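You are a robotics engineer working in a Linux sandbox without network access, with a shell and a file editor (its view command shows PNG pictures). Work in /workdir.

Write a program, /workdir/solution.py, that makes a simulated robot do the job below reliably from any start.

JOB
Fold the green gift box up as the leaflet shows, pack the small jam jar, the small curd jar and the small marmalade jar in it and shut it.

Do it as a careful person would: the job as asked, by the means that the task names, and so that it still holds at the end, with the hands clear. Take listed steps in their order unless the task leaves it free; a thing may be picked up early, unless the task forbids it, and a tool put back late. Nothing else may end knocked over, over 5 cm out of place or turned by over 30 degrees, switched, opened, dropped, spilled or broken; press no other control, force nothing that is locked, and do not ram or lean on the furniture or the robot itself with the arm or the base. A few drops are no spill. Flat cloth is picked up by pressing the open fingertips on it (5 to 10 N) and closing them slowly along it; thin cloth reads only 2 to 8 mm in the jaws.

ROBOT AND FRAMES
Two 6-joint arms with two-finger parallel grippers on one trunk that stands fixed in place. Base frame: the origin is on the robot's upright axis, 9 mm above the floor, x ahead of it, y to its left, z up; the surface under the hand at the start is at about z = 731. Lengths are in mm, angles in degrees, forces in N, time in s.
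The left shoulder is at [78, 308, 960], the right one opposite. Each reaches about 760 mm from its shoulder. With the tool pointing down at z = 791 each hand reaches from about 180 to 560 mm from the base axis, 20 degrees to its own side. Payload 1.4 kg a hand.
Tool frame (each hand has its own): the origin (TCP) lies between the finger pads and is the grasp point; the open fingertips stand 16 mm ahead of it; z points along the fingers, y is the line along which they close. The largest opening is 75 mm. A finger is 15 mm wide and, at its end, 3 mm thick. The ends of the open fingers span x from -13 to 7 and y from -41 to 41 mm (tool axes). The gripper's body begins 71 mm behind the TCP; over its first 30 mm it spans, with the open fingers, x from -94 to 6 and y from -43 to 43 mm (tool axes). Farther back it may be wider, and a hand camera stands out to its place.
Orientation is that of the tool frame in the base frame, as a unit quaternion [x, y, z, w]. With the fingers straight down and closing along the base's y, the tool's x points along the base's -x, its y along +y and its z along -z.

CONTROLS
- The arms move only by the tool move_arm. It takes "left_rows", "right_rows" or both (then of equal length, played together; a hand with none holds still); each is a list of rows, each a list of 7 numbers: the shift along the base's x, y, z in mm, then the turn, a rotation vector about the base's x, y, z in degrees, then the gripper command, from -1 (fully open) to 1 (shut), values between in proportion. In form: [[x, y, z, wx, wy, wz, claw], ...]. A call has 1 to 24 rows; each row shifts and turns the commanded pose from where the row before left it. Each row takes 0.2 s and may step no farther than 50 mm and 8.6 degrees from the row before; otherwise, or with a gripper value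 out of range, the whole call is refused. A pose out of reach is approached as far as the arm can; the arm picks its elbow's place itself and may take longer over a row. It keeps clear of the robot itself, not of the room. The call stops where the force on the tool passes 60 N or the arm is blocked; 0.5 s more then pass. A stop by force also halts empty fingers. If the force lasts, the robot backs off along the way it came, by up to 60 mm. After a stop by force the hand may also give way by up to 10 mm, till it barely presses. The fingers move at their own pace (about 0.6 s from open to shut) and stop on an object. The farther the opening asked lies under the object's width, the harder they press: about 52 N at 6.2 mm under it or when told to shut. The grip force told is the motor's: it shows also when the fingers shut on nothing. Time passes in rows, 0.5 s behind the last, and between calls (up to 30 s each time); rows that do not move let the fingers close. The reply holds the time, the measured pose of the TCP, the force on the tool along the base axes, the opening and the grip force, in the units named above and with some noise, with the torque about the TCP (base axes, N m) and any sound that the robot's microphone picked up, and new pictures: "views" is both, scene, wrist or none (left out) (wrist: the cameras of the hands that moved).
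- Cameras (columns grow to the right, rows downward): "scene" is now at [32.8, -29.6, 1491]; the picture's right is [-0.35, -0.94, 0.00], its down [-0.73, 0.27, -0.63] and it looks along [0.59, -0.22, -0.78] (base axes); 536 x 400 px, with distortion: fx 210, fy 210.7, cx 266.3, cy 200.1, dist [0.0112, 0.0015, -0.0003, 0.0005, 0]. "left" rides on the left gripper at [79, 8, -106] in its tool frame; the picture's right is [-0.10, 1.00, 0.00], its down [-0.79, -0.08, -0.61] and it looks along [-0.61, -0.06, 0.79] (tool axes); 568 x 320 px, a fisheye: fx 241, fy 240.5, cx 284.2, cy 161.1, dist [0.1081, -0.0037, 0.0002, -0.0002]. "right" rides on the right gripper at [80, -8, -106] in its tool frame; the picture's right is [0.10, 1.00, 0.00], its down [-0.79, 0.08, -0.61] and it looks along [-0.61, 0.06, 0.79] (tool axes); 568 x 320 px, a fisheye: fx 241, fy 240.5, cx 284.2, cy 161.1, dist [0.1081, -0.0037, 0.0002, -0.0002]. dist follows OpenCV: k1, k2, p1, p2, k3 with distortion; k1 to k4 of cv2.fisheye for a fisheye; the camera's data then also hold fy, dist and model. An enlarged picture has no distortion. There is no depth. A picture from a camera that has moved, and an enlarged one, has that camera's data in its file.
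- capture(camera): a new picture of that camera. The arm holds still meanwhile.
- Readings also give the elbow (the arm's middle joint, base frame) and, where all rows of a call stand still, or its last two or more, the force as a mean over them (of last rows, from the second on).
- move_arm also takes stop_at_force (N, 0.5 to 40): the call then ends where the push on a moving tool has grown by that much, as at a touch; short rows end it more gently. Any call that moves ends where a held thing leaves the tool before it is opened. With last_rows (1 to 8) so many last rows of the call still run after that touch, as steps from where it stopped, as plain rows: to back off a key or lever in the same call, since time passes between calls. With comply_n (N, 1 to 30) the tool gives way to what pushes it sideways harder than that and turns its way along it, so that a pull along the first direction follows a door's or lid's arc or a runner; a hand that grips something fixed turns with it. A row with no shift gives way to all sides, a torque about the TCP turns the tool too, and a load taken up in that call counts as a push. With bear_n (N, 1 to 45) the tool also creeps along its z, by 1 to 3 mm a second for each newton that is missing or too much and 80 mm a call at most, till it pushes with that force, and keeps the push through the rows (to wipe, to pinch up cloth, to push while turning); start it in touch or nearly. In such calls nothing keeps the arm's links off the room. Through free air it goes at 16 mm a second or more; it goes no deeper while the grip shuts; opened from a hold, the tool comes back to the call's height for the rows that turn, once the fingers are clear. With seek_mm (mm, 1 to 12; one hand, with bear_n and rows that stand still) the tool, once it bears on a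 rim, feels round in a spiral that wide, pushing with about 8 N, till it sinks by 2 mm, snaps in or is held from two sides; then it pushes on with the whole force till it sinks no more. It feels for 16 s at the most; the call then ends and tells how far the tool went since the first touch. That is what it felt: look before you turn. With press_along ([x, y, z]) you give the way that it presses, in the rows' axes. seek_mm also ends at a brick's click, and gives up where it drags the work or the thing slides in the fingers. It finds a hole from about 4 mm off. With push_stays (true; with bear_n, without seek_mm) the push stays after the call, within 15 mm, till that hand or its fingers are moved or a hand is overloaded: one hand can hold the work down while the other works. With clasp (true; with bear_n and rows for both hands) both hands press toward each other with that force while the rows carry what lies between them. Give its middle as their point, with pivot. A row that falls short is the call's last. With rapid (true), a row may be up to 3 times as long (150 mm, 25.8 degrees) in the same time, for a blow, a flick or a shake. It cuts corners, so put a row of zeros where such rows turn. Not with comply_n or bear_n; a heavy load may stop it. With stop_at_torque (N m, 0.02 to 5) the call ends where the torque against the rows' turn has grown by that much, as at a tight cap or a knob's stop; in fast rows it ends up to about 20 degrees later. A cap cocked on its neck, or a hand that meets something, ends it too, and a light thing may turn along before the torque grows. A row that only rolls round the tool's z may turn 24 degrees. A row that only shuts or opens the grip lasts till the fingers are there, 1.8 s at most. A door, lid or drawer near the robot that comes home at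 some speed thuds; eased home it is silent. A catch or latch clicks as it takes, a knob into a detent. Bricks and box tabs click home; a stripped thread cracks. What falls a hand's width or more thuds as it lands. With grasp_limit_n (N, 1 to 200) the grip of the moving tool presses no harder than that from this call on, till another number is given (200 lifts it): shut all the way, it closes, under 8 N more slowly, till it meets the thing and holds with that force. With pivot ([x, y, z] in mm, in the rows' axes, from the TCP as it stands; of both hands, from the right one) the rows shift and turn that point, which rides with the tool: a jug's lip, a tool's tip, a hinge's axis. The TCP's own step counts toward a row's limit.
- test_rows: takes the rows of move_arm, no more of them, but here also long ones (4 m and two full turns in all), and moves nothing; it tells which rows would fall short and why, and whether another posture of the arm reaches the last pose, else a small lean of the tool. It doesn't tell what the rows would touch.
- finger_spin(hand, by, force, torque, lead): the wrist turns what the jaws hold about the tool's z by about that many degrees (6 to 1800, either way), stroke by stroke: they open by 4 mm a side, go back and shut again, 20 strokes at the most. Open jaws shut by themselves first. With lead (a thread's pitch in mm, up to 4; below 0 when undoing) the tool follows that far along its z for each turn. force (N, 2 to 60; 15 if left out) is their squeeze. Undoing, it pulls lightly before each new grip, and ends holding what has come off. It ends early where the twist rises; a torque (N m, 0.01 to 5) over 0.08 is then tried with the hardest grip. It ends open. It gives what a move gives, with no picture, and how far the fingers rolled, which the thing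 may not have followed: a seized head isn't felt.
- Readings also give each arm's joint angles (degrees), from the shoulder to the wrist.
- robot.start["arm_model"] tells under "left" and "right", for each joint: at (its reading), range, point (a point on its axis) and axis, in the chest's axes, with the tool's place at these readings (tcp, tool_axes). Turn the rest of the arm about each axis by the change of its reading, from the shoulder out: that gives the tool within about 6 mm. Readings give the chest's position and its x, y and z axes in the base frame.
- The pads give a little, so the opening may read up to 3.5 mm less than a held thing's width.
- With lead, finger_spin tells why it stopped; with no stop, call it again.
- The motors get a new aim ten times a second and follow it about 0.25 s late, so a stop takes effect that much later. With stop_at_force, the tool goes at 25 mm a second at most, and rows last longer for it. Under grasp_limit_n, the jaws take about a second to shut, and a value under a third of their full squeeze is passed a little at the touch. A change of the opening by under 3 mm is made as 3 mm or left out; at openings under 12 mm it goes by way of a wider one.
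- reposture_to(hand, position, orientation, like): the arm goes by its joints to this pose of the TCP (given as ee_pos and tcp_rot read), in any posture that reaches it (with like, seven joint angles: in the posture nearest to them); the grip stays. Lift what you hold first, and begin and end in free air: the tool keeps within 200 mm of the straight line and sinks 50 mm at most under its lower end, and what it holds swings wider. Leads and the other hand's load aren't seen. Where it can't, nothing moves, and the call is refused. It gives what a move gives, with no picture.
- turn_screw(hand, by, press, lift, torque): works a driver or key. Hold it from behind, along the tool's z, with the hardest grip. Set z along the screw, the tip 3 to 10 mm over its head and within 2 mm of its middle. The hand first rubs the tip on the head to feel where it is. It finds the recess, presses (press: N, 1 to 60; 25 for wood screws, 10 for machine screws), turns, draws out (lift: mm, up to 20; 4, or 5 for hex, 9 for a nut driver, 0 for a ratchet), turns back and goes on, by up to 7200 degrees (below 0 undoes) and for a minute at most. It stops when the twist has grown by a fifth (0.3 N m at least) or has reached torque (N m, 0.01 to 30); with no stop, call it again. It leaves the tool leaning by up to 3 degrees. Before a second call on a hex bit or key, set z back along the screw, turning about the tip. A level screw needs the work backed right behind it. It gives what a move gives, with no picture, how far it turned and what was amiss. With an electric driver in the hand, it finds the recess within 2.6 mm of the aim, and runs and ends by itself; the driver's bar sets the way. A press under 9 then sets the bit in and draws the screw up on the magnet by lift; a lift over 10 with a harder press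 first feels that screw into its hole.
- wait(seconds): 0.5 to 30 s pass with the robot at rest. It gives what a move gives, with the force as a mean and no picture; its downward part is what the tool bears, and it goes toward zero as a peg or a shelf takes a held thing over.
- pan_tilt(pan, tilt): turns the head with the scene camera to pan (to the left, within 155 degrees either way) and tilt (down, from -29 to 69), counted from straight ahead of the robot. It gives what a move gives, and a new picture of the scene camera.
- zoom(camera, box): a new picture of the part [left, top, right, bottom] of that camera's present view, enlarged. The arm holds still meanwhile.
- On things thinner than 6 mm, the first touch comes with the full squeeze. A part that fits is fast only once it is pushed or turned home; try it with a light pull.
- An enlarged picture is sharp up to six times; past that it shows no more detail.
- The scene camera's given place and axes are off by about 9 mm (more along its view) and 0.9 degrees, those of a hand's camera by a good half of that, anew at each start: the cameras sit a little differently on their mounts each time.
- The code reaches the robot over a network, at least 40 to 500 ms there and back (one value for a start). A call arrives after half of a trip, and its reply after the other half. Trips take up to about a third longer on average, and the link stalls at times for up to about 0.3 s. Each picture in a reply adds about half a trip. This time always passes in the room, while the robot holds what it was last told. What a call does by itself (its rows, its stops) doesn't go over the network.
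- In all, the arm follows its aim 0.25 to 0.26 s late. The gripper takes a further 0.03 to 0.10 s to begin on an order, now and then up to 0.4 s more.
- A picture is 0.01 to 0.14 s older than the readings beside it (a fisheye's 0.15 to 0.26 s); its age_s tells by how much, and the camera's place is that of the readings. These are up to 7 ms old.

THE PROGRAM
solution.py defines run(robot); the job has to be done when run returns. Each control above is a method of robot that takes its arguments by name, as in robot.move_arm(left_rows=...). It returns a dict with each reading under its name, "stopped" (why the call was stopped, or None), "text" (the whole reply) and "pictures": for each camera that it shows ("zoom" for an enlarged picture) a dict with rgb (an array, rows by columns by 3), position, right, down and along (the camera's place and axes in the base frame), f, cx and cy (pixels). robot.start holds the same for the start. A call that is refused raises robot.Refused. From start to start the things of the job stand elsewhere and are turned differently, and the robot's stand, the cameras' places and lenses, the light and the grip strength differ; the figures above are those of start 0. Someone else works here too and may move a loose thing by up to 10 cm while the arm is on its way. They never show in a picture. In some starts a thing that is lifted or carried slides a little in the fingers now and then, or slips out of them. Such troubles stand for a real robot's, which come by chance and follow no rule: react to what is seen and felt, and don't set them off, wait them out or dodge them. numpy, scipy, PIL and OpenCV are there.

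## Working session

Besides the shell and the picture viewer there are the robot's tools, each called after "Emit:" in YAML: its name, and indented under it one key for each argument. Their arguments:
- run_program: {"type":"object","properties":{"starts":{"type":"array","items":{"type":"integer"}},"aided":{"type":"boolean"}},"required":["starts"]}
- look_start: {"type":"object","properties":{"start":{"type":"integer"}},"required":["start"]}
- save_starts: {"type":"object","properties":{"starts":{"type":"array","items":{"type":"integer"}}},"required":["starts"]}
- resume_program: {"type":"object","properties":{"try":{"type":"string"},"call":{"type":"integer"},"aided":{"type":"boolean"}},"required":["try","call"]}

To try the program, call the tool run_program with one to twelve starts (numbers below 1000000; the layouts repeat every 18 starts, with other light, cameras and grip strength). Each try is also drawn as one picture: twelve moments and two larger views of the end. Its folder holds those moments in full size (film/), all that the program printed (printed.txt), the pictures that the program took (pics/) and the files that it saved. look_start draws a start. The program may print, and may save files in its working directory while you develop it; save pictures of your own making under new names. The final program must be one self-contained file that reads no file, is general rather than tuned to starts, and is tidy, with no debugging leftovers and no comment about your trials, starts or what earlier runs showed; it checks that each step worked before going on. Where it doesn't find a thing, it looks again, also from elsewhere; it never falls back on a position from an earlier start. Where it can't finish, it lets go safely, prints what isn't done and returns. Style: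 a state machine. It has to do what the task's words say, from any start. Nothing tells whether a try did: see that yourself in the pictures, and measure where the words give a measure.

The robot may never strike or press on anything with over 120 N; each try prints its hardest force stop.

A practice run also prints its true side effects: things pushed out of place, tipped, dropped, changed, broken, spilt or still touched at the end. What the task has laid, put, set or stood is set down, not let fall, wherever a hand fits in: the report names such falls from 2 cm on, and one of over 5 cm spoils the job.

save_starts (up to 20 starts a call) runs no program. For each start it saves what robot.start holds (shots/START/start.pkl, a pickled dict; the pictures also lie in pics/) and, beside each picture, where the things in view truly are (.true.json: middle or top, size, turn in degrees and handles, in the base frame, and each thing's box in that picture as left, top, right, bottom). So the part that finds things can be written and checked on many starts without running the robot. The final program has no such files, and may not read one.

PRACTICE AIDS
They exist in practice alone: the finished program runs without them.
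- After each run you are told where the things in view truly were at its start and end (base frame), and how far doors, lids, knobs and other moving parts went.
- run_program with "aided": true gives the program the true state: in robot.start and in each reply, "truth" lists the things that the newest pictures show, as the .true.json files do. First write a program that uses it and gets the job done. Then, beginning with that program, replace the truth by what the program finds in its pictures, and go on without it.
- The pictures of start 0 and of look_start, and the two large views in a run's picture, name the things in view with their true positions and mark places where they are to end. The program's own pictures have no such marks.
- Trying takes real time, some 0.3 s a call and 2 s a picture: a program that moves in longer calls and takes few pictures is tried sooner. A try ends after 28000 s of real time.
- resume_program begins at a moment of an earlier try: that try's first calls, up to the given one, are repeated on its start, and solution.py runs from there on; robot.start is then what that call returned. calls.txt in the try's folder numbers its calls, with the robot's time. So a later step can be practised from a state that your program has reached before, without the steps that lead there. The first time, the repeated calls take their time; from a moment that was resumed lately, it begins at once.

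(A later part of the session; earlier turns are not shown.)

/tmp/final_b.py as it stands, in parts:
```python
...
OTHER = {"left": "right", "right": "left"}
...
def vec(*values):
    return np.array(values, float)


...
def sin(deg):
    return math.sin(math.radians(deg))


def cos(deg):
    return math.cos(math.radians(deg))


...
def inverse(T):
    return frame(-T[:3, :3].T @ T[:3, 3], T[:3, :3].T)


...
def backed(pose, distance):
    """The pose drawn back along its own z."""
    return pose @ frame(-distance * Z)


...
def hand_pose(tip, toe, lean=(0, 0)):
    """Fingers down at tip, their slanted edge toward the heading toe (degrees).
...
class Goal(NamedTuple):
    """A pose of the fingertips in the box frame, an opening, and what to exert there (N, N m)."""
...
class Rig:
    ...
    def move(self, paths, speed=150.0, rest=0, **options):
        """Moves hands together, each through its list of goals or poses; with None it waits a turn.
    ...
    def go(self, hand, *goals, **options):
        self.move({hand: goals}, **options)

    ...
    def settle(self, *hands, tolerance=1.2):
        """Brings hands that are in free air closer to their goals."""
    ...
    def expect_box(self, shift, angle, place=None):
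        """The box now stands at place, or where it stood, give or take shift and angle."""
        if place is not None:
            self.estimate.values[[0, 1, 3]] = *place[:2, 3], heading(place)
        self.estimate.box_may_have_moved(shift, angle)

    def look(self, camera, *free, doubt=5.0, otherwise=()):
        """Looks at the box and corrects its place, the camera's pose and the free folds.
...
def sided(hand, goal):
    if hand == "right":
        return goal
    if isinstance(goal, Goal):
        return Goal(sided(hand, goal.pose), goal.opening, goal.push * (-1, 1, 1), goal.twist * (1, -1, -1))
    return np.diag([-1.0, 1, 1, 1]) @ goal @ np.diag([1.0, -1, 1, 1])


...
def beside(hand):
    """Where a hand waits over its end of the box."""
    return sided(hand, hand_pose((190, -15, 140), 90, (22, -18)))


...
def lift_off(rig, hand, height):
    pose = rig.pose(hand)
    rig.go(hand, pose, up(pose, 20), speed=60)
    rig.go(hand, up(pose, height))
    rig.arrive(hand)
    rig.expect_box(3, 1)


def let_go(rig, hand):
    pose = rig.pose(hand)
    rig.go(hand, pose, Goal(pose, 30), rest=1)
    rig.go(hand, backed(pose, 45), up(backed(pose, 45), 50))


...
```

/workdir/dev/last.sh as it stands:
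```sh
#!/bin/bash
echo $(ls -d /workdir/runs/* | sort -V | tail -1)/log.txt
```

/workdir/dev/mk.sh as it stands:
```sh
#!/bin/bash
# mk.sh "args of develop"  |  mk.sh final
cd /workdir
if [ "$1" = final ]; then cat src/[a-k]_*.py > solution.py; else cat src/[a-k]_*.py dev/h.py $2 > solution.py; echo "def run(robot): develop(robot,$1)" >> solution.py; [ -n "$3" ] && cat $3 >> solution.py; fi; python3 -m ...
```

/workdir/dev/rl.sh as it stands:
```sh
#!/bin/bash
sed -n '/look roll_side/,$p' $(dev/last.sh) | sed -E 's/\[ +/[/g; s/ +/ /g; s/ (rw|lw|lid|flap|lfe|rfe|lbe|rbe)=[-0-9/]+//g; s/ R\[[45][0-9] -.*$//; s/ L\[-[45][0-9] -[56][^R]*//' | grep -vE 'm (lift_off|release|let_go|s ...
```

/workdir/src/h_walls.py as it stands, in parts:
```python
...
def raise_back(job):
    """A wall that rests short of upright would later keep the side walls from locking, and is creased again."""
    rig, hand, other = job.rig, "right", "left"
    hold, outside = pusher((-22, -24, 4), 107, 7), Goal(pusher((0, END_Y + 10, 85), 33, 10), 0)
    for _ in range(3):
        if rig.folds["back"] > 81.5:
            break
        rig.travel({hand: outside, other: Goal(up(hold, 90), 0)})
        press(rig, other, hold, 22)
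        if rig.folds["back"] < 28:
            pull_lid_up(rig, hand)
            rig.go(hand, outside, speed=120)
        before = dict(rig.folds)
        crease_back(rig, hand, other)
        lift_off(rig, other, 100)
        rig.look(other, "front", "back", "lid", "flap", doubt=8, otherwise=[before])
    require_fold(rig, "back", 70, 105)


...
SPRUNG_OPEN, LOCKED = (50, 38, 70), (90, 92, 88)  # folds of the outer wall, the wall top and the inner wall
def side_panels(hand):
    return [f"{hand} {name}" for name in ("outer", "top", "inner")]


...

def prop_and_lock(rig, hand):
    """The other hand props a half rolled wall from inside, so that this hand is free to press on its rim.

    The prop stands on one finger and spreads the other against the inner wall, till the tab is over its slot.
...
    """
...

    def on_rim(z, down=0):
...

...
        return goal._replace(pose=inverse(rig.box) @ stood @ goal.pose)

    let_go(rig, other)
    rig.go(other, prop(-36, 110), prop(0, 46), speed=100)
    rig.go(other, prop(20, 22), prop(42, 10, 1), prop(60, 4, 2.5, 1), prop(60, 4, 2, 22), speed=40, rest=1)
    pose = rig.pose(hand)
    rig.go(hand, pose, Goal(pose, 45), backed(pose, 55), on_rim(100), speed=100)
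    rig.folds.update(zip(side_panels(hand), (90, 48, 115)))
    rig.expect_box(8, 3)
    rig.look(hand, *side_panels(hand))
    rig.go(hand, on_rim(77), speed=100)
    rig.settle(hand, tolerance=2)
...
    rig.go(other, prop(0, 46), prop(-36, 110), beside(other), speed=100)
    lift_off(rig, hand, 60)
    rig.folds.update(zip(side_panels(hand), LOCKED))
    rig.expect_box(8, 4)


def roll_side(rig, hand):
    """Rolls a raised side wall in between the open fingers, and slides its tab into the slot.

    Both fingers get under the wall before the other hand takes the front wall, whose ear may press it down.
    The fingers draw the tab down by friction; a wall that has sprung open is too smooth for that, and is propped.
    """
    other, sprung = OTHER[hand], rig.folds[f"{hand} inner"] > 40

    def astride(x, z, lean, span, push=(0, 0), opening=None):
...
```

```bash
cd /workdir; dev/rl.sh | grep -E 'prop_and_lock|>|click|!|END' | head -50
```

```text
 ! 418 stopped in row 4 (left hand): the held thing left the tool; the commanded pose is now the measured one
 422 m prop_and_lock R[-11 -10 55] lag[0 -2 0] F[-1 0 0] w27.4
 > 423 box 402 -8 -86 lt=32 li=104 lo=87 front=85 back=80
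 425 m prop_and_lock R[-69 -19 4] lag[-2 7 9] F[-2 -1 -19] w28.3
 > 426 box 402 0 -87 lt=46 li=122 lo=90 front=84 back=80
 427 m prop_and_lock L[-84 0 101] lag[-1 0 -1] F[0 0 -1] w0.0
 > 428 box 402 0 -87 li=122 lo=90 lt=46 front=84 back=80
 429 look prop_and_lock l #3 67/98 err[-1.7 2.3] -1.2 lo=91/90 lt=48/46 li=115/122
 430 m prop_and_lock L[-84 1 77] lag[-1 -1 0] F[1 0 -1] w0.0
 > 431 box 402 0 -87 lt=46 li=122 lo=90 front=84 back=80
 432 m prop_and_lock L[-87 -2 68] lag[2 2 0] F[1 0 -6] w0.0 R[-66 -19 8] lag[-4 9 10] F[-2 0 -19] w38.1
 > 433 box 402 0 -87 lt=53 li=122 lo=90 front=85 back=80
 434 m prop_and_lock L[-89 -6 59] lag[4 6 7] F[2 0 -31] w0.0
 > 435 box 402 0 -87 lt=69 li=109 lo=90 front=85 back=81
 436 m prop_and_lock R[-66 -19 9] lag[-6 9 10] F[-3 0 -20] w43.1
 > 437 box 402 0 -87 lt=69 li=109 lo=90 front=85 back=81
 438 m prop_and_lock R[-64 -19 7] lag[-6 8 10] F[-3 0 -19] w39.2
 > 439 box 402 0 -87 lt=69 li=109 lo=90 front=85 back=81
 440 m prop_and_lock R[-65 -19 10] lag[-8 8 11] F[-4 0 -20] w45.9
 > 441 box 402 0 -87 lt=70 li=109 lo=90 front=85 back=81
 442 m prop_and_lock R[-64 -19 8] lag[-7 8 11] F[-4 0 -20] w43.7
 > 443 box 402 0 -87 lt=70 li=109 lo=90 front=85 back=81
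 444 m prop_and_lock R[-63 -18 7] lag[-7 8 10] F[-4 0 -20] w39.5
 > 445 box 402 0 -87 lt=70 li=109 lo=90 front=85 back=81
 446 m prop_and_lock R[-61 -18 6] lag[-7 8 10] F[-4 0 -20] w35.6
 > 447 box 402 0 -87 lt=70 li=109 lo=90 front=85 back=81
 449 m prop_and_lock R[-54 -8 22] lag[4 -2 -4] F[2 -1 2] w29.4
 > 450 box 402 0 -87 lt=70 li=108 lo=90 front=85 back=81
 451 m prop_and_lock R[187 -13 144] lag[3 -2 -4] F[1 -1 1] w29.4
 > 452 box 402 0 -87 lt=70 li=108 lo=90 front=85 back=81
!! Trying to roll the left side wall in: the left outer panel stands at 53 degrees.
END 464 State.RECOVER box 402 0 -87 li=73 lt=40 lo=52 front=84 back=81 cpu 21
```

```bash
cd /workdir && python3 - <<'E'
p='src/h_walls.py';s=open(p).read()
a=s.index('def prop_and_lock');b=s.index('def roll_side')
s=s[:a]+'''def prop_and_lock(rig, hand):
    """The other hand props a half rolled wall from inside, so that this hand is free to press on its rim.

    The prop stands on one finger and spreads the other against the inner wall, till the tab is over its slot.
    That finger then strokes down the wall while the rim is pressed.
    """
    other, stood = OTHER[hand], rig.box

    def on_rim(z, down=0):
        return sided(hand, Goal(hand_pose((85, 0, z), 30, (6, -8)), 0, -down * vec(0.08, 0, 1)))

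    def prop(x, z, outward=0.0, down=0, reach=21, lean=42):
        """The lower fingertip is at (x, z), the upper one farther out by reach."""
        pose = hand_pose((x + reach / 2, -12, z + reach / 2 * sin(lean) / cos(lean)), 90, (-lean, -20))
        goal = sided(hand, Goal(pose, reach / cos(lean), vec(outward, 0, -down)))
        return goal._replace(pose=inverse(rig.box) @ stood @ goal.pose)

    let_go(rig, other)
    rig.go(other, prop(-36, 110), prop(0, 46), speed=100)
    rig.go(other, prop(20, 22), prop(42, 10, 1), prop(60, 4, 2.5, 1), prop(60, 4, 2, 22), speed=40, rest=1)
    pose = rig.pose(hand)
    rig.go(hand, pose, Goal(pose, 45), backed(pose, 55), on_rim(100), speed=100)
    rig.folds.update(zip(side_panels(hand), (90, 48, 115)))
    rig.expect_box(8, 3)
    rig.look(hand, *side_panels(hand))
    rig.go(hand, on_rim(77), speed=100)
    rig.settle(hand, tolerance=2)
    reach = np.clip(100 - abs(rig.pose(other)[0, 3]), 33, 50)
    for _ in range(2):
        rig.move({hand: [on_rim(68, 5)], other: [prop(60, 4, 2, 22, reach, 45)]}, speed=30, rest=1)
        rig.go(hand, on_rim(66, 22), speed=30)
        rig.go(other, prop(60, 4, 2, 22, reach, 36), speed=25, rest=2)
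    rig.go(other, prop(60, 4, 2, 22, reach - 8), prop(45, 8), speed=25)
    rig.go(other, prop(0, 46), prop(-36, 110), beside(other), speed=100)
    lift_off(rig, hand, 60)
    rig.folds.update(zip(side_panels(hand), LOCKED))
    rig.expect_box(8, 4)


'''+s[b:]
open(p,'w').write(s)
E
echo "TRACE.update(prop_and_lock='left')" > /tmp/x.py; dev/mk.sh "resume=('170_start59',407),until='RIGHT_ROLL',most=1" /tmp/x.py
```

```text
(no output)
```

Emit:
resume_program:
  try: "170_start59"
  call: 407
  aided: true

```text
start 59: the program ran to its end; ended at 769 s after 53 calls; force stops 0; side effects: none; picture: runs/186_start59/film.png
truly, at the start (base frame, mm): green gift box middle [425.0, 128.0, 737.0], turned 39.0 degrees; small jam jar middle [357.0, 434.0, 755.0], turned 6.0 degrees; green gift box inside top [422.0, 131.0, 738.0], turned 39.0 degrees; small curd jar middle [539.0, 411.0, 755.0], turned 66.0 degrees; small marmalade jar middle [448.0, -106.0, 755.0], turned -112.0 degrees; green gift box left inner wall middle [274.0, 7.0, 737.0], turned to -0.0 degrees (shut 90.0, open 0.0); green gift box left wall top middle [300.0, 28.0, 737.0], turned to -0.0 degrees (shut 90.0, open 0.0); green gift box left outer wall middle [327.0, 50.0, 737.0], turned to -0.0 degrees (shut 90.0, open 0.0); green gift box left front ear middle [388.0, -6.0, 737.0], turned to -0.0 degrees (shut 90.0, open 0.0); green gift box lid middle [321.0, 256.0, 737.0], turned to -0.0 degrees (shut 90.0, open 0.0); green gift box right lid wing middle [403.0, 322.0, 737.0], turned to 0.0 degrees (shut 90.0, open 0.0); green gift box tuck flap middle [273.0, 317.0, 737.0], turned to -0.0 degrees (shut 90.0, open 0.0); green gift box left back ear middle [286.0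, 121.0, 737.0], turned to 0.0 degrees (shut 90.0, open 0.0); green gift box back wall middle [372.0, 193.0, 737.0], turned to -0.0 degrees (shut 90.0, open 0.0); green gift box right back ear middle [461.0, 262.0, 737.0], turned to 0.0 degrees (shut 90.0, open 0.0); green gift box left lid wing middle [240.0, 190.0, 737.0], turned to 0.0 degrees (shut 90.0, open 0.0)
truly, at the end (base frame, mm): green gift box middle [401.0, -2.0, 737.0], turned -87.0 degrees; small jam jar middle [357.0, 434.0, 755.0], turned 6.0 degrees; green gift box inside top [405.0, -2.0, 738.0], turned -87.0 degrees; small curd jar middle [539.0, 411.0, 755.0], turned 66.0 degrees; small marmalade jar middle [626.0, -274.0, 755.0], turned -137.0 degrees; green gift box left wall top middle [397.0, 88.0, 800.0], turned to 92.7 degrees (shut 90.0, open 0.0); green gift box left lid wing middle [481.0, 106.0, 839.0], turned to -1.3 degrees (shut 90.0, open 0.0); green gift box left inner wall middle [397.0, 84.0, 769.0], turned to 86.6 degrees (shut 90.0, open 0.0); green gift box left outer wall middle [397.0, 91.0, 769.0], turned to 89.6 degrees (shut 90.0, open 0.0); green gift box left front ear middle [368.0, 86.0, 767.0], turned to 89.4 degrees (shut 90.0, open 0.0); green gift box right inner wall middle [410.0, -184.0, 784.0], turned to 1.1 degrees (shut 90.0, open 0.0); green gift box left back ear middle [427.0, 89.0, 768.0], turned to 89.4 degrees (shut 90.0, open 0.0); green gift box right wall top middle [408.0, -155.0, 767.0], turned to 1.0 degrees (shut 90.0, open 0.0); green gift box lid middle [485.0, 1.0, 839.0], turned to -36.1 degrees (shut 90.0, open 0.0); green gift box front wall middle [349.0, -5.0, 768.0], turned to 88.5 degrees (shut 90.0, open 0.0); green gift box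 right lid wing middle [490.0, -104.0, 839.0], turned to 0.0 degrees (shut 90.0, open 0.0)
truly, parts that move: green gift box left inner wall turns from 90 (shut) to 0 (open) degrees: -0 at the start, -0 to 121.6 on the way, 86.6 at the end; green gift box left wall top turns from 90 (shut) to 0 (open) degrees: -0 at the start, -0 to 93.8 on the way, 92.7 at the end; green gift box left outer wall turns from 90 (shut) to 0 (open) degrees: -0 at the start, -0 to 90.5 on the way, 89.6 at the end; green gift box left front ear turns from 90 (shut) to 0 (open) degrees: -0 at the start, -0 to 92.5 on the way, 89.4 at the end; green gift box lid turns from 90 (shut) to 0 (open) degrees: -0 at the start, -36.1 to -0 on the way, -36.1 at the end; green gift box right lid wing turns from 90 (shut) to 0 (open) degrees: 0 at the start, 0 to 0 on the way, 0 at the end; green gift box tuck flap turns from 90 (shut) to 0 (open) degrees: -0 at the start, -0 to -0 on the way, -0 at the end; green gift box left back ear turns from 90 (shut) to 0 (open) degrees: 0 at the start, 0 to 113.1 on the way, 89.4 at the end
```

```bash
cd /workdir; dev/rl.sh | grep -E 'prop_and_lock|>|click|!|END' | head -50; cp /tmp/final_b.py solution.py
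```

```text
 ! 419 stopped in row 4 (left hand): the held thing left the tool; the commanded pose is now the measured one
 422 m prop_and_lock R[-9 -14 55] lag[-2 2 0] F[-3 1 -2] w27.4
 > 423 box 401 -9 -86 lt=43 li=97 lo=87 front=85 back=80
 425 m prop_and_lock R[-65 -26 4] lag[-5 14 10] F[-4 1 -22] w28.3
 > 426 box 401 -3 -87 lt=48 li=118 lo=90 front=84 back=80
 427 m prop_and_lock L[-84 0 99] lag[-1 0 1] F[0 0 0] w0.0
 > 428 box 401 -3 -87 li=118 lo=90 lt=48 front=84 back=80
 429 look prop_and_lock l #3 67/92 err[-1.2 2.7] -1.1 lo=90/90 lt=48/48 li=115/118
 430 m prop_and_lock L[-84 0 76] lag[-1 0 1] F[1 0 -1] w0.0
 > 431 box 401 -3 -87 lt=48 li=118 lo=90 front=84 back=80
 432 m prop_and_lock L[-86 -2 68] lag[1 2 0] F[2 0 -7] w0.0 R[-64 -26 10] lag[-13 17 13] F[-8 1 -23] w51.5
 > 433 box 401 -2 -87 lt=56 li=121 lo=90 front=85 back=80
 434 m prop_and_lock L[-87 -3 65] lag[2 3 1] F[3 0 -24] w0.0
 > 435 box 401 -2 -87 lt=67 li=112 lo=90 front=85 back=80
 436 m prop_and_lock R[-64 -25 8] lag[-12 16 10] F[-5 1 -23] w45.6
 > 437 box 401 -2 -87 lt=69 li=111 lo=90 front=85 back=81
 438 m prop_and_lock L[-86 -2 66] lag[1 2 2] F[1 0 -5] w0.0 R[-63 -27 8] lag[-13 17 15] F[-7 1 -22] w51.5
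 > 439 box 401 -2 -87 lt=70 li=110 lo=90 front=85 back=81
 440 m prop_and_lock L[-87 -2 64] lag[2 2 2] F[2 0 -23] w0.0
 > 441 box 401 -2 -87 lt=72 li=108 lo=90 front=85 back=81
 442 m prop_and_lock R[-64 -25 8] lag[-12 16 10] F[-5 1 -23] w46.2
 > 443 box 401 -2 -87 lt=76 li=104 lo=90 front=85 back=81
 ! 444 heard: click
 445 m prop_and_lock R[-51 -11 19] lag[-2 2 -2] F[-1 0 -1] w28.0
 > 446 box 401 -2 -87 lt=91 li=89 lo=90 front=88 back=84
 447 m prop_and_lock R[189 -16 142] lag[1 1 -2] F[1 0 1] w28.0
 > 448 box 401 -2 -87 lt=94 li=87 lo=90 front=88 back=85
END 460 State.RIGHT_ROLL box 401 -2 -87 lt=93 li=87 lo=90 front=88 cpu 25
```

```bash
cd /workdir && python3 - <<'E'
p='src/h_walls.py';s=open(p).read()
old='''    for _ in range(2):
        rig.move({hand: [on_rim(68, 5)]'''
assert old in s
s=s.replace(old,old.replace('range(2)','range(3)'))
open(p,'w').write(s)
E
dev/mk.sh final && cp solution.py /tmp/final_c.py && diff /tmp/final_b.py solution.py; awk 'length>120' solution.py | wc -l; grep -nE 'open\(|pickle|truth|TRACE|develop' solution.py
```

```text
1800a1801,1839
> def prop_and_lock(rig, hand):
>     """The other hand props a half rolled wall from inside, so that this hand is free to press on its rim.
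> 
>     The prop stands on one finger and spreads the other against the inner wall, till the tab is over its slot.
>     That finger then strokes down the wall while the rim is pressed.
>     """
>     other, stood = OTHER[hand], rig.box
> 
>     def on_rim(z, down=0):
>         return sided(hand, Goal(hand_pose((85, 0, z), 30, (6, -8)), 0, -down * vec(0.08, 0, 1)))
> 
>     def prop(x, z, outward=0.0, down=0, reach=21, lean=42):
>         """The lower fingertip is at (x, z), the upper one farther out by reach."""
>         pose = hand_pose((x + reach / 2, -12, z + reach / 2 * sin(lean) / cos(lean)), 90, (-lean, -20))
>         goal = sided(hand, Goal(pose, reach / cos(lean), vec(outward, 0, -down)))
>         return goal._replace(pose=inverse(rig.box) @ stood @ goal.pose)
> 
>     let_go(rig, other)
>     rig.go(other, prop(-36, 110), prop(0, 46), speed=100)
>     rig.go(other, prop(20, 22), prop(42, 10, 1), prop(60, 4, 2.5, 1), prop(60, 4, 2, 22), speed=40, rest=1)
>     pose = rig.pose(hand)
>     rig.go(hand, pose, Goal(pose, 45), backed(pose, 55), on_rim(100), speed=100)
>     rig.folds.update(zip(side_panels(hand), (90, 48, 115)))
>     rig.expect_box(8, 3)
>     rig.look(hand, *side_panels(hand))
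>     rig.go(hand, on_rim(77), speed=100)
>     rig.settle(hand, tolerance=2)
>     reach = np.clip(100 - abs(rig.pose(other)[0, 3]), 33, 50)
>     for _ in range(3):
>         rig.move({hand: [on_rim(68, 5)], other: [prop(60, 4, 2, 22, reach, 45)]}, speed=30, rest=1)
>         rig.go(hand, on_rim(66, 22), speed=30)
>         rig.go(other, prop(60, 4, 2, 22, reach, 36), speed=25, rest=2)
>     rig.go(other, prop(60, 4, 2, 22, reach - 8), prop(45, 8), speed=25)
>     rig.go(other, prop(0, 46), prop(-36, 110), beside(other), speed=100)
>     lift_off(rig, hand, 60)
>     rig.folds.update(zip(side_panels(hand), LOCKED))
>     rig.expect_box(8, 4)
> 
> 
1804a1844
>     The fingers draw the tab down by friction; a wall that has sprung open is too smooth for that, and is propped.
1806c1846
<     other = OTHER[hand]
---
>     other, sprung = OTHER[hand], rig.folds[f"{hand} inner"] > 40
1827c1867,1871
<     rig.folds.update(zip(side_panels(hand), (90, 65, max(13, rig.folds[f"{hand} inner"] - 10))))
---
>     if sprung:
>         work([(95, 42, 32, 28, (-1.5, -4))], speed=60, rest=1)
>         prop_and_lock(rig, hand)
>         return
>     rig.folds.update(zip(side_panels(hand), (90, 65, 13)))
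7
```

Emit:
run_program:
  starts: [59,95,147,148,149,150,151,152,153,154,155,156]
  aided: false

```text
start 59: the program ran to its end; ended at 1519 s after 730 calls; force stops 0; side effects: none; picture: runs/187_start59/film.png
truly, at the start (base frame, mm): green gift box middle [425.0, 128.0, 737.0], turned 39.0 degrees; small jam jar middle [357.0, 434.0, 755.0], turned 6.0 degrees; green gift box inside top [422.0, 131.0, 738.0], turned 39.0 degrees; small curd jar middle [539.0, 411.0, 755.0], turned 66.0 degrees; small marmalade jar middle [448.0, -106.0, 755.0], turned -112.0 degrees; green gift box left inner wall middle [274.0, 7.0, 737.0], turned to -0.0 degrees (shut 90.0, open 0.0); green gift box left wall top middle [300.0, 28.0, 737.0], turned to -0.0 degrees (shut 90.0, open 0.0); green gift box left outer wall middle [327.0, 50.0, 737.0], turned to -0.0 degrees (shut 90.0, open 0.0); green gift box left front ear middle [388.0, -6.0, 737.0], turned to -0.0 degrees (shut 90.0, open 0.0); green gift box lid middle [321.0, 256.0, 737.0], turned to -0.0 degrees (shut 90.0, open 0.0); green gift box right lid wing middle [403.0, 322.0, 737.0], turned to 0.0 degrees (shut 90.0, open 0.0); green gift box tuck flap middle [273.0, 317.0, 737.0], turned to -0.0 degrees (shut 90.0, open 0.0); green gift box left back ear middle [286.0, 121.0, 737.0], turned to 0.0 degrees (shut 90.0, open 0.0); green gift box back wall middle [372.0, 193.0, 737.0], turned to -0.0 degrees (shut 90.0, open 0.0); green gift box right back ear middle [461.0, 262.0, 737.0], turned to 0.0 degrees (shut 90.0, open 0.0); green gift box left lid wing middle [240.0, 190.0, 737.0], turned to 0.0 degrees (shut 90.0, open 0.0)
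truly, at the end (base frame, mm): green gift box middle [399.0, -3.0, 737.0], turned -89.0 degrees; small jam jar middle [407.0, 48.0, 758.0], turned -108.0 degrees; green gift box inside top [403.0, -3.0, 738.0], turned -89.0 degrees; small curd jar middle [395.0, 0.0, 758.0], turned -33.0 degrees; green gift box right wall top middle [401.0, -93.0, 800.0], turned to 90.9 degrees (shut 90.0, open 0.0); green gift box left wall top middle [398.0, 87.0, 800.0], turned to 90.2 degrees (shut 90.0, open 0.0); green gift box right front ear middle [371.0, -94.0, 767.0], turned to 89.4 degrees (shut 90.0, open 0.0); green gift box left front ear middle [368.0, 87.0, 767.0], turned to 89.4 degrees (shut 90.0, open 0.0); green gift box right outer wall middle [401.0, -96.0, 769.0], turned to 89.6 degrees (shut 90.0, open 0.0); green gift box left outer wall middle [397.0, 91.0, 769.0], turned to 89.6 degrees (shut 90.0, open 0.0); green gift box right inner wall middle [401.0, -89.0, 769.0], turned to 88.5 degrees (shut 90.0, open 0.0); green gift box left inner wall middle [398.0, 83.0, 769.0], turned to 89.2 degrees (shut 90.0, open 0.0); green gift box right lid wing middle [402.0, -85.0, 774.0], turned to 89.0 degrees (shut 90.0, open 0.0); green gift box left lid wing middle [399.0, 79.0, 774.0], turned to 89.1 degrees (shut 90.0, open 0.0)
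truly, parts that move: green gift box left inner wall turns from 90 (shut) to 0 (open) degrees: -0 at the start, -0.1 to 121.4 on the way, 89.2 at the end; green gift box left wall top turns from 90 (shut) to 0 (open) degrees: -0 at the start, -0.1 to 91.8 on the way, 90.2 at the end; green gift box left outer wall turns from 90 (shut) to 0 (open) degrees: -0 at the start, -0 to 90.5 on the way, 89.6 at the end; green gift box left front ear turns from 90 (shut) to 0 (open) degrees: -0 at the start, -74.2 to 172 on the way, 89.4 at the end; green gift box lid turns from 90 (shut) to 0 (open) degrees: -0 at the start, -58.7 to 91.5 on the way, 91.5 at the end; green gift box right lid wing turns from 90 (shut) to 0 (open) degrees: 0 at the start, 0 to 146.7 on the way, 89 at the end; green gift box tuck flap turns from 90 (shut) to 0 (open) degrees: -0 at the start, -0 to 127.8 on the way, 88.1 at the end; green gift box left back ear turns from 90 (shut) to 0 (open) degrees: 0 at the start, -40 to 157.8 on the way, 89.5 at the end
Trying to roll the left side wall in: the left outer panel stands at 52 degrees.
Trying to pack the jars: the left hand holds no jar.
Trying to see that the lid stays shut: the lid panel stands at 29 degrees.
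The box is folded, packed and shut.

start 95: the program ran to its end; ended at 1660 s after 709 calls; force stops 0; side effects: none; picture: runs/187_start95/film.png
truly, at the start (base frame, mm): green gift box middle [425.0, 128.0, 737.0], turned 39.0 degrees; small jam jar middle [357.0, 434.0, 755.0], turned 6.0 degrees; green gift box inside top [422.0, 131.0, 738.0], turned 39.0 degrees; small curd jar middle [539.0, 411.0, 755.0], turned 66.0 degrees; small marmalade jar middle [448.0, -106.0, 755.0], turned -112.0 degrees; green gift box left inner wall middle [274.0, 7.0, 737.0], turned to -0.0 degrees (shut 90.0, open 0.0); green gift box left wall top middle [300.0, 28.0, 737.0], turned to -0.0 degrees (shut 90.0, open 0.0); green gift box left outer wall middle [327.0, 50.0, 737.0], turned to -0.0 degrees (shut 90.0, open 0.0); green gift box left front ear middle [388.0, -6.0, 737.0], turned to -0.0 degrees (shut 90.0, open 0.0); green gift box left back ear middle [286.0, 121.0, 737.0], turned to 0.0 degrees (shut 90.0, open 0.0); green gift box lid middle [321.0, 256.0, 737.0], turned to -0.0 degrees (shut 90.0, open 0.0); green gift box tuck flap middle [273.0, 317.0, 737.0], turned to -0.0 degrees (shut 90.0, open 0.0); green gift box left lid wing middle [240.0, 190.0, 737.0], turned to 0.0 degrees (shut 90.0, open 0.0); green gift box back wall middle [372.0, 193.0, 737.0], turned to -0.0 degrees (shut 90.0, open 0.0); green gift box right lid wing middle [403.0, 322.0, 737.0], turned to 0.0 degrees (shut 90.0, open 0.0); green gift box front wall middle [477.0, 64.0, 737.0], turned to 0.0 degrees (shut 90.0, open 0.0)
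truly, at the end (base frame, mm): green gift box middle [429.0, 2.0, 737.0], turned -83.0 degrees; small jam jar middle [398.0, 44.0, 758.0], turned -99.0 degrees; green gift box inside top [433.0, 2.0, 738.0], turned -83.0 degrees; small curd jar middle [405.0, -9.0, 758.0], turned -24.0 degrees; green gift box left wall top middle [417.0, 91.0, 800.0], turned to 94.0 degrees (shut 90.0, open 0.0); green gift box left front ear middle [388.0, 87.0, 767.0], turned to 89.4 degrees (shut 90.0, open 0.0); green gift box right wall top middle [440.0, -88.0, 800.0], turned to 94.7 degrees (shut 90.0, open 0.0); green gift box right front ear middle [411.0, -91.0, 767.0], turned to 89.4 degrees (shut 90.0, open 0.0); green gift box left outer wall middle [417.0, 95.0, 769.0], turned to 89.6 degrees (shut 90.0, open 0.0); green gift box left inner wall middle [417.0, 88.0, 769.0], turned to 85.3 degrees (shut 90.0, open 0.0); green gift box left lid wing middle [420.0, 84.0, 774.0], turned to 89.0 degrees (shut 90.0, open 0.0)
truly, parts that move: green gift box left inner wall turns from 90 (shut) to 0 (open) degrees: -0 at the start, -0 to 103.9 on the way, 85.3 at the end; green gift box left wall top turns from 90 (shut) to 0 (open) degrees: -0 at the start, -0 to 98.4 on the way, 94 at the end; green gift box left outer wall turns from 90 (shut) to 0 (open) degrees: -0 at the start, -0 to 90.4 on the way, 89.6 at the end; green gift box left front ear turns from 90 (shut) to 0 (open) degrees: -0 at the start, -76.7 to 171.9 on the way, 89.4 at the end; green gift box left back ear turns from 90 (shut) to 0 (open) degrees: 0 at the start, -73.5 to 158 on the way, 89.4 at the end; green gift box lid turns from 90 (shut) to 0 (open) degrees: -0 at the start, -72.5 to 91.5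 on the way, 91.5 at the end; green gift box tuck flap turns from 90 (shut) to 0 (open) degrees: -0 at the start, -0 to 125.4 on the way, 88.1 at the end; green gift box left lid wing turns from 90 (shut) to 0 (open) degrees: 0 at the start, -5.4 to 147.9 on the way, 89 at the end
Trying to lower the lid with its wings inside: the lid panel stands at 41 degrees.
Trying to lower the lid with its wings inside: the right hand can't reach its place.
Trying to lower the lid with its wings inside: the right hand can't reach its place.
Trying to lower the lid with its wings inside: the right hand has missed the card.
Trying to turn the box to the front: the right hand has missed the card.
Trying to turn the box to the front: the right hand has missed the card.
The box is folded, packed and shut.

start 147: the program ran to its end; ended at 1135 s after 537 calls; force stops 0; side effects: none; picture: runs/187_start147/film.png
truly, at the start (base frame, mm): green gift box middle [482.0, 21.0, 738.0], turned -122.0 degrees; small jam jar middle [439.0, 210.0, 757.0], turned -19.0 degrees; green gift box inside top [485.0, 19.0, 740.0], turned -122.0 degrees; small curd jar middle [487.0, 298.0, 757.0], turned 15.0 degrees; small marmalade jar middle [463.0, -326.0, 757.0], turned -56.0 degrees; green gift box right inner wall middle [379.0, -144.0, 738.0], turned to -0.0 degrees (shut 90.0, open 0.0); green gift box right wall top middle [397.0, -115.0, 738.0], turned to -0.0 degrees (shut 90.0, open 0.0); green gift box right front ear middle [353.0, -31.0, 738.0], turned to -0.0 degrees (shut 90.0, open 0.0); green gift box right outer wall middle [416.0, -85.0, 738.0], turned to -0.0 degrees (shut 90.0, open 0.0); green gift box left front ear middle [472.0,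 160.0, 738.0], turned to -0.0 degrees (shut 90.0, open 0.0); green gift box front wall middle [412.0, 65.0, 738.0], turned to 0.0 degrees (shut 90.0, open 0.0); green gift box right back ear middle [492.0, -118.0, 738.0], turned to 0.0 degrees (shut 90.0, open 0.0); green gift box left outer wall middle [548.0, 127.0, 738.0], turned to -0.0 degrees (shut 90.0, open 0.0); green gift box left wall top middle [566.0, 157.0, 738.0], turned to -0.0 degrees (shut 90.0, open 0.0); green gift box left inner wall middle [584.0, 186.0, 738.0], turned to -0.0 degrees (shut 90.0, open 0.0); green gift box right lid wing middle [566.0, -155.0, 738.0], turned to 0.0 degrees (shut 90.0, open 0.0)
truly, at the end (base frame, mm): green gift box middle [399.0, -11.0, 738.0], turned -94.0 degrees; small jam jar middle [412.0, 39.0, 760.0], turned -100.0 degrees; green gift box inside top [403.0, -12.0, 740.0], turned -94.0 degrees; small curd jar middle [390.0, -9.0, 760.0], turned -80.0 degrees; green gift box right wall top middle [392.0, -101.0, 801.0], turned to 92.6 degrees (shut 90.0, open 0.0); green gift box right front ear middle [363.0, -99.0, 768.0], turned to 89.4 degrees (shut 90.0, open 0.0); green gift box left wall top middle [405.0, 79.0, 801.0], turned to 92.5 degrees (shut 90.0, open 0.0); green gift box right outer wall middle [392.0, -105.0, 770.0], turned to 89.6 degrees (shut 90.0, open 0.0); green gift box left front ear middle [376.0, 81.0, 768.0], turned to 89.4 degrees (shut 90.0, open 0.0); green gift box right inner wall middle [393.0, -97.0, 770.0], turned to 86.8 degrees (shut 90.0, open 0.0); green gift box right lid wing middle [395.0, -94.0, 776.0], turned to 89.0 degrees (shut 90.0, open 0.0); green gift box left outer wall middle [405.0, 82.0, 770.0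], turned to 89.6 degrees (shut 90.0, open 0.0); green gift box left inner wall middle [405.0, 75.0, 770.0], turned to 86.8 degrees (shut 90.0, open 0.0); green gift box left lid wing middle [406.0, 71.0, 776.0], turned to 89.0 degrees (shut 90.0, open 0.0)
truly, parts that move: green gift box right inner wall turns from 90 (shut) to 0 (open) degrees: -0 at the start, -0.1 to 110.8 on the way, 86.8 at the end; green gift box right wall top turns from 90 (shut) to 0 (open) degrees: -0 at the start, -0.1 to 99.3 on the way, 92.6 at the end; green gift box right front ear turns from 90 (shut) to 0 (open) degrees: -0 at the start, -57.8 to 171.9 on the way, 89.4 at the end; green gift box right outer wall turns from 90 (shut) to 0 (open) degrees: -0 at the start, -0.8 to 90.4 on the way, 89.6 at the end; green gift box left front ear turns from 90 (shut) to 0 (open) degrees: -0 at the start, -57.8 to 172 on the way, 89.4 at the end; green gift box front wall turns from 90 (shut) to 0 (open) degrees: 0 at the start, 0 to 156.1 on the way, 89.2 at the end; green gift box right back ear turns from 90 (shut) to 0 (open) degrees: 0 at the start, -77.6 to 171.6 on the way, 89.5 at the end; green gift box left outer wall turns from 90 (shut) to 0 (open) degrees: -0 at the start, -0 to 90.4 on the way, 89.6 at the end
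The box is folded, packed and shut.

start 148: the program ran to its end; ended at 1048 s after 539 calls; force stops 0; side effects: none; picture: runs/187_start148/film.png
truly, at the start (base frame, mm): green gift box middle [460.0, -85.0, 741.0], turned -88.0 degrees; small jam jar middle [441.0, 240.0, 760.0], turned -112.0 degrees; green gift box inside top [464.0, -85.0, 743.0], turned -88.0 degrees; small curd jar middle [686.0, 21.0, 760.0], turned 138.0 degrees; green gift box left front ear middle [376.0, 25.0, 741.0], turned to -0.0 degrees (shut 90.0, open 0.0); green gift box right front ear middle [382.0, -200.0, 741.0], turned to 0.0 degrees (shut 90.0, open 0.0); green gift box front wall middle [378.0, -87.0, 741.0], turned to 0.0 degrees (shut 90.0, open 0.0); green gift box right outer wall middle [464.0, -210.0, 741.0], turned to 0.0 degrees (shut 90.0, open 0.0); green gift box left wall top middle [456.0, 75.0, 741.0], turned to -0.0 degrees (shut 90.0, open 0.0); green gift box left outer wall middle [457.0, 40.0, 741.0], turned to 0.0 degrees (shut 90.0, open 0.0); green gift box left inner wall middle [455.0, 108.0, 741.0], turned to -0.0 degrees (shut 90.0, open 0.0); green gift box right wall top middle [465.0, -245.0, 741.0], turned to -0.0 degrees (shut 90.0, open 0.0); green gift box right inner wall middle [466.0, -279.0, 741.0], turned to 0.0 degrees (shut 90.0, open 0.0); green gift box right back ear middle [545.0, -196.0, 741.0], turned to 0.0 degrees (shut 90.0, open 0.0); green gift box left back ear middle [539.0, 29.0, 741.0], turned to 0.0 degrees (shut 90.0, open 0.0); green gift box back wall middle [544.0, -83.0, 741.0], turned to -0.0 degrees (shut 90.0, open 0.0)
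truly, at the end (base frame, mm): green gift box middle [400.0, 6.0, 741.0], turned -91.0 degrees; small jam jar middle [404.0, 56.0, 763.0], turned 166.0 degrees; green gift box inside top [404.0, 6.0, 743.0], turned -91.0 degrees; small curd jar middle [394.0, 7.0, 763.0], turned 69.0 degrees; green gift box right wall top middle [399.0, -84.0, 804.0], turned to 92.6 degrees (shut 90.0, open 0.0); green gift box left wall top middle [402.0, 96.0, 804.0], turned to 94.1 degrees (shut 90.0, open 0.0); green gift box left front ear middle [373.0, 97.0, 772.0], turned to 89.4 degrees (shut 90.0, open 0.0); green gift box right front ear middle [370.0, -84.0, 772.0], turned to 89.4 degrees (shut 90.0, open 0.0); green gift box right outer wall middle [399.0, -88.0, 773.0], turned to 89.6 degrees (shut 90.0, open 0.0); green gift box left outer wall middle [402.0, 100.0, 773.0], turned to 89.6 degrees (shut 90.0, open 0.0); green gift box right inner wall middle [399.0, -80.0, 773.0], turned to 86.8 degrees (shut 90.0, open 0.0); green gift box left inner wall middle [402.0, 92.0, 773.0], turned to 85.2 degrees (shut 90.0, open 0.0); green gift box right lid wing middle [400.0, -76.0, 779.0], turned to 89.0 degrees (shut 90.0, open 0.0); green gift box left lid wing middle [403.0, 88.0, 779.0], turned to 89.0 degrees (shut 90.0, open 0.0)
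truly, parts that move: green gift box left front ear turns from 90 (shut) to 0 (open) degrees: -0 at the start, -71.6 to 171.8 on the way, 89.4 at the end; green gift box right front ear turns from 90 (shut) to 0 (open) degrees: 0 at the start, -71.6 to 172 on the way, 89.4 at the end; green gift box front wall turns from 90 (shut) to 0 (open) degrees: 0 at the start, 0 to 160 on the way, 89.2 at the end; green gift box right outer wall turns from 90 (shut) to 0 (open) degrees: 0 at the start, -0.2 to 90.4 on the way, 89.6 at the end; green gift box left wall top turns from 90 (shut) to 0 (open) degrees: -0 at the start, -0 to 94.7 on the way, 94.1 at the end; green gift box left outer wall turns from 90 (shut) to 0 (open) degrees: 0 at the start, 0 to 90.4 on the way, 89.6 at the end; green gift box left inner wall turns from 90 (shut) to 0 (open) degrees: -0 at the start, -0 to 110.6 on the way, 85.2 at the end; green gift box right wall top turns from 90 (shut) to 0 (open) degrees: -0 at the start, -0 to 98.2 on the way, 92.6 at the end
The box is folded, packed and shut.

start 149: the program ran to its end; ended at 1253 s after 896 calls; force stops 0; side effects: none; picture: runs/187_start149/film.png
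truly, at the start (base frame, mm): green gift box middle [425.0, 128.0, 737.0], turned 39.0 degrees; small jam jar middle [357.0, 434.0, 755.0], turned 6.0 degrees; green gift box inside top [422.0, 131.0, 738.0], turned 39.0 degrees; small curd jar middle [539.0, 411.0, 755.0], turned 66.0 degrees; small marmalade jar middle [448.0, -106.0, 755.0], turned -112.0 degrees; green gift box left inner wall middle [274.0, 7.0, 737.0], turned to -0.0 degrees (shut 90.0, open 0.0); green gift box left wall top middle [300.0, 28.0, 737.0], turned to -0.0 degrees (shut 90.0, open 0.0); green gift box left outer wall middle [327.0, 50.0, 737.0], turned to -0.0 degrees (shut 90.0, open 0.0); green gift box left front ear middle [388.0, -6.0, 737.0], turned to -0.0 degrees (shut 90.0, open 0.0); green gift box left back ear middle [286.0, 121.0, 737.0], turned to 0.0 degrees (shut 90.0, open 0.0); green gift box tuck flap middle [273.0, 317.0, 737.0], turned to -0.0 degrees (shut 90.0, open 0.0); green gift box lid middle [321.0, 256.0, 737.0], turned to -0.0 degrees (shut 90.0, open 0.0); green gift box left lid wing middle [240.0, 190.0, 737.0], turned to 0.0 degrees (shut 90.0, open 0.0); green gift box right lid wing middle [403.0, 322.0, 737.0], turned to 0.0 degrees (shut 90.0, open 0.0); green gift box front wall middle [477.0, 64.0, 737.0], turned to 0.0 degrees (shut 90.0, open 0.0); green gift box back wall middle [372.0, 193.0, 737.0], turned to -0.0 degrees (shut 90.0, open 0.0)
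truly, at the end (base frame, mm): green gift box middle [401.0, -27.0, 737.0], turned -177.0 degrees; small jam jar middle [357.0, 434.0, 755.0], turned 6.0 degrees; green gift box inside top [401.0, -31.0, 738.0], turned -177.0 degrees; small curd jar middle [539.0, 411.0, 755.0], turned 66.0 degrees; small marmalade jar middle [628.0, -277.0, 755.0], turned -138.0 degrees; green gift box front wall middle [396.0, 55.0, 739.0], turned to 4.2 degrees (shut 90.0, open 0.0); green gift box right front ear middle [284.0, 48.0, 739.0], turned to 0.1 degrees (shut 90.0, open 0.0); green gift box right outer wall middle [276.0, -34.0, 737.0], turned to 0.0 degrees (shut 90.0, open 0.0); green gift box right wall top middle [241.0, -36.0, 737.0], turned to -0.1 degrees (shut 90.0, open 0.0); green gift box left front ear middle [508.0, 60.0, 739.0], turned to 0.2 degrees (shut 90.0, open 0.0); green gift box right inner wall middle [207.0, -38.0, 737.0], turned to -0.1 degrees (shut 90.0, open 0.0); green gift box back wall middle [405.0, -110.0, 737.0], turned to 0.0 degrees (shut 90.0, open 0.0); green gift box right back ear middle [293.0, -115.0, 737.0], turned to 0.0 degrees (shut 90.0, open 0.0); green gift box left outer wall middle [525.0, -20.0, 737.0], turned to 0.1 degrees (shut 90.0, open 0.0); green gift box left wall top middle [560.0, -18.0, 737.0], turned to 0.1 degrees (shut 90.0, open 0.0); green gift box left back ear middle [518.0, -102.0, 737.0], turned to 0.4 degrees (shut 90.0, open 0.0)
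truly, parts that move: green gift box left inner wall turns from 90 (shut) to 0 (open) degrees: -0 at the start, -0 to 0.1 on the way, 0.1 at the end; green gift box left wall top turns from 90 (shut) to 0 (open) degrees: -0 at the start, -0 to 0.1 on the way, 0.1 at the end; green gift box left outer wall turns from 90 (shut) to 0 (open) degrees: -0 at the start, -0 to 0.2 on the way, 0.1 at the end; green gift box left front ear turns from 90 (shut) to 0 (open) degrees: -0 at the start, -0 to 0.2 on the way, 0.2 at the end; green gift box left back ear turns from 90 (shut) to 0 (open) degrees: 0 at the start, 0 to 0.4 on the way, 0.4 at the end; green gift box tuck flap turns from 90 (shut) to 0 (open) degrees: -0 at the start, -0 to 0.1 on the way, 0.1 at the end; green gift box lid turns from 90 (shut) to 0 (open) degrees: -0 at the start, -0 to 0.1 on the way, 0.1 at the end; green gift box left lid wing turns from 90 (shut) to 0 (open) degrees: 0 at the start, 0 to 0.3 on the way, 0.2 at the end
Trying to lift the blank's edges off the table: the front panel stands at 0 degrees.
Trying to lift the blank's edges off the table: the box doesn't look as it should.
Trying to lift the blank's edges off the table: the front panel stands at 0 degrees.
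Trying to lift the blank's edges off the table: the front panel stands at 1 degrees.
Trying to lift the blank's edges off the table: the front panel stands at 1 degrees.
Trying to lift the blank's edges off the table: the front panel stands at 5 degrees.
Not done: lift the blank's edges off the table; raise the front wall; raise the back wall; turn the box to the front; fold the ears in; raise the side walls; roll the left side wall in; roll the right side wall in; pack the jars; fold the lid's wings; fold the tuck flap; lower the lid with its wings inside; set the box square again; tuck the flap in; press the lid home; see that the lid stays shut.

start 150: the program ran to its end; ended at 1191 s after 544 calls; force stops 0; side effects: none; picture: runs/187_start150/film.png
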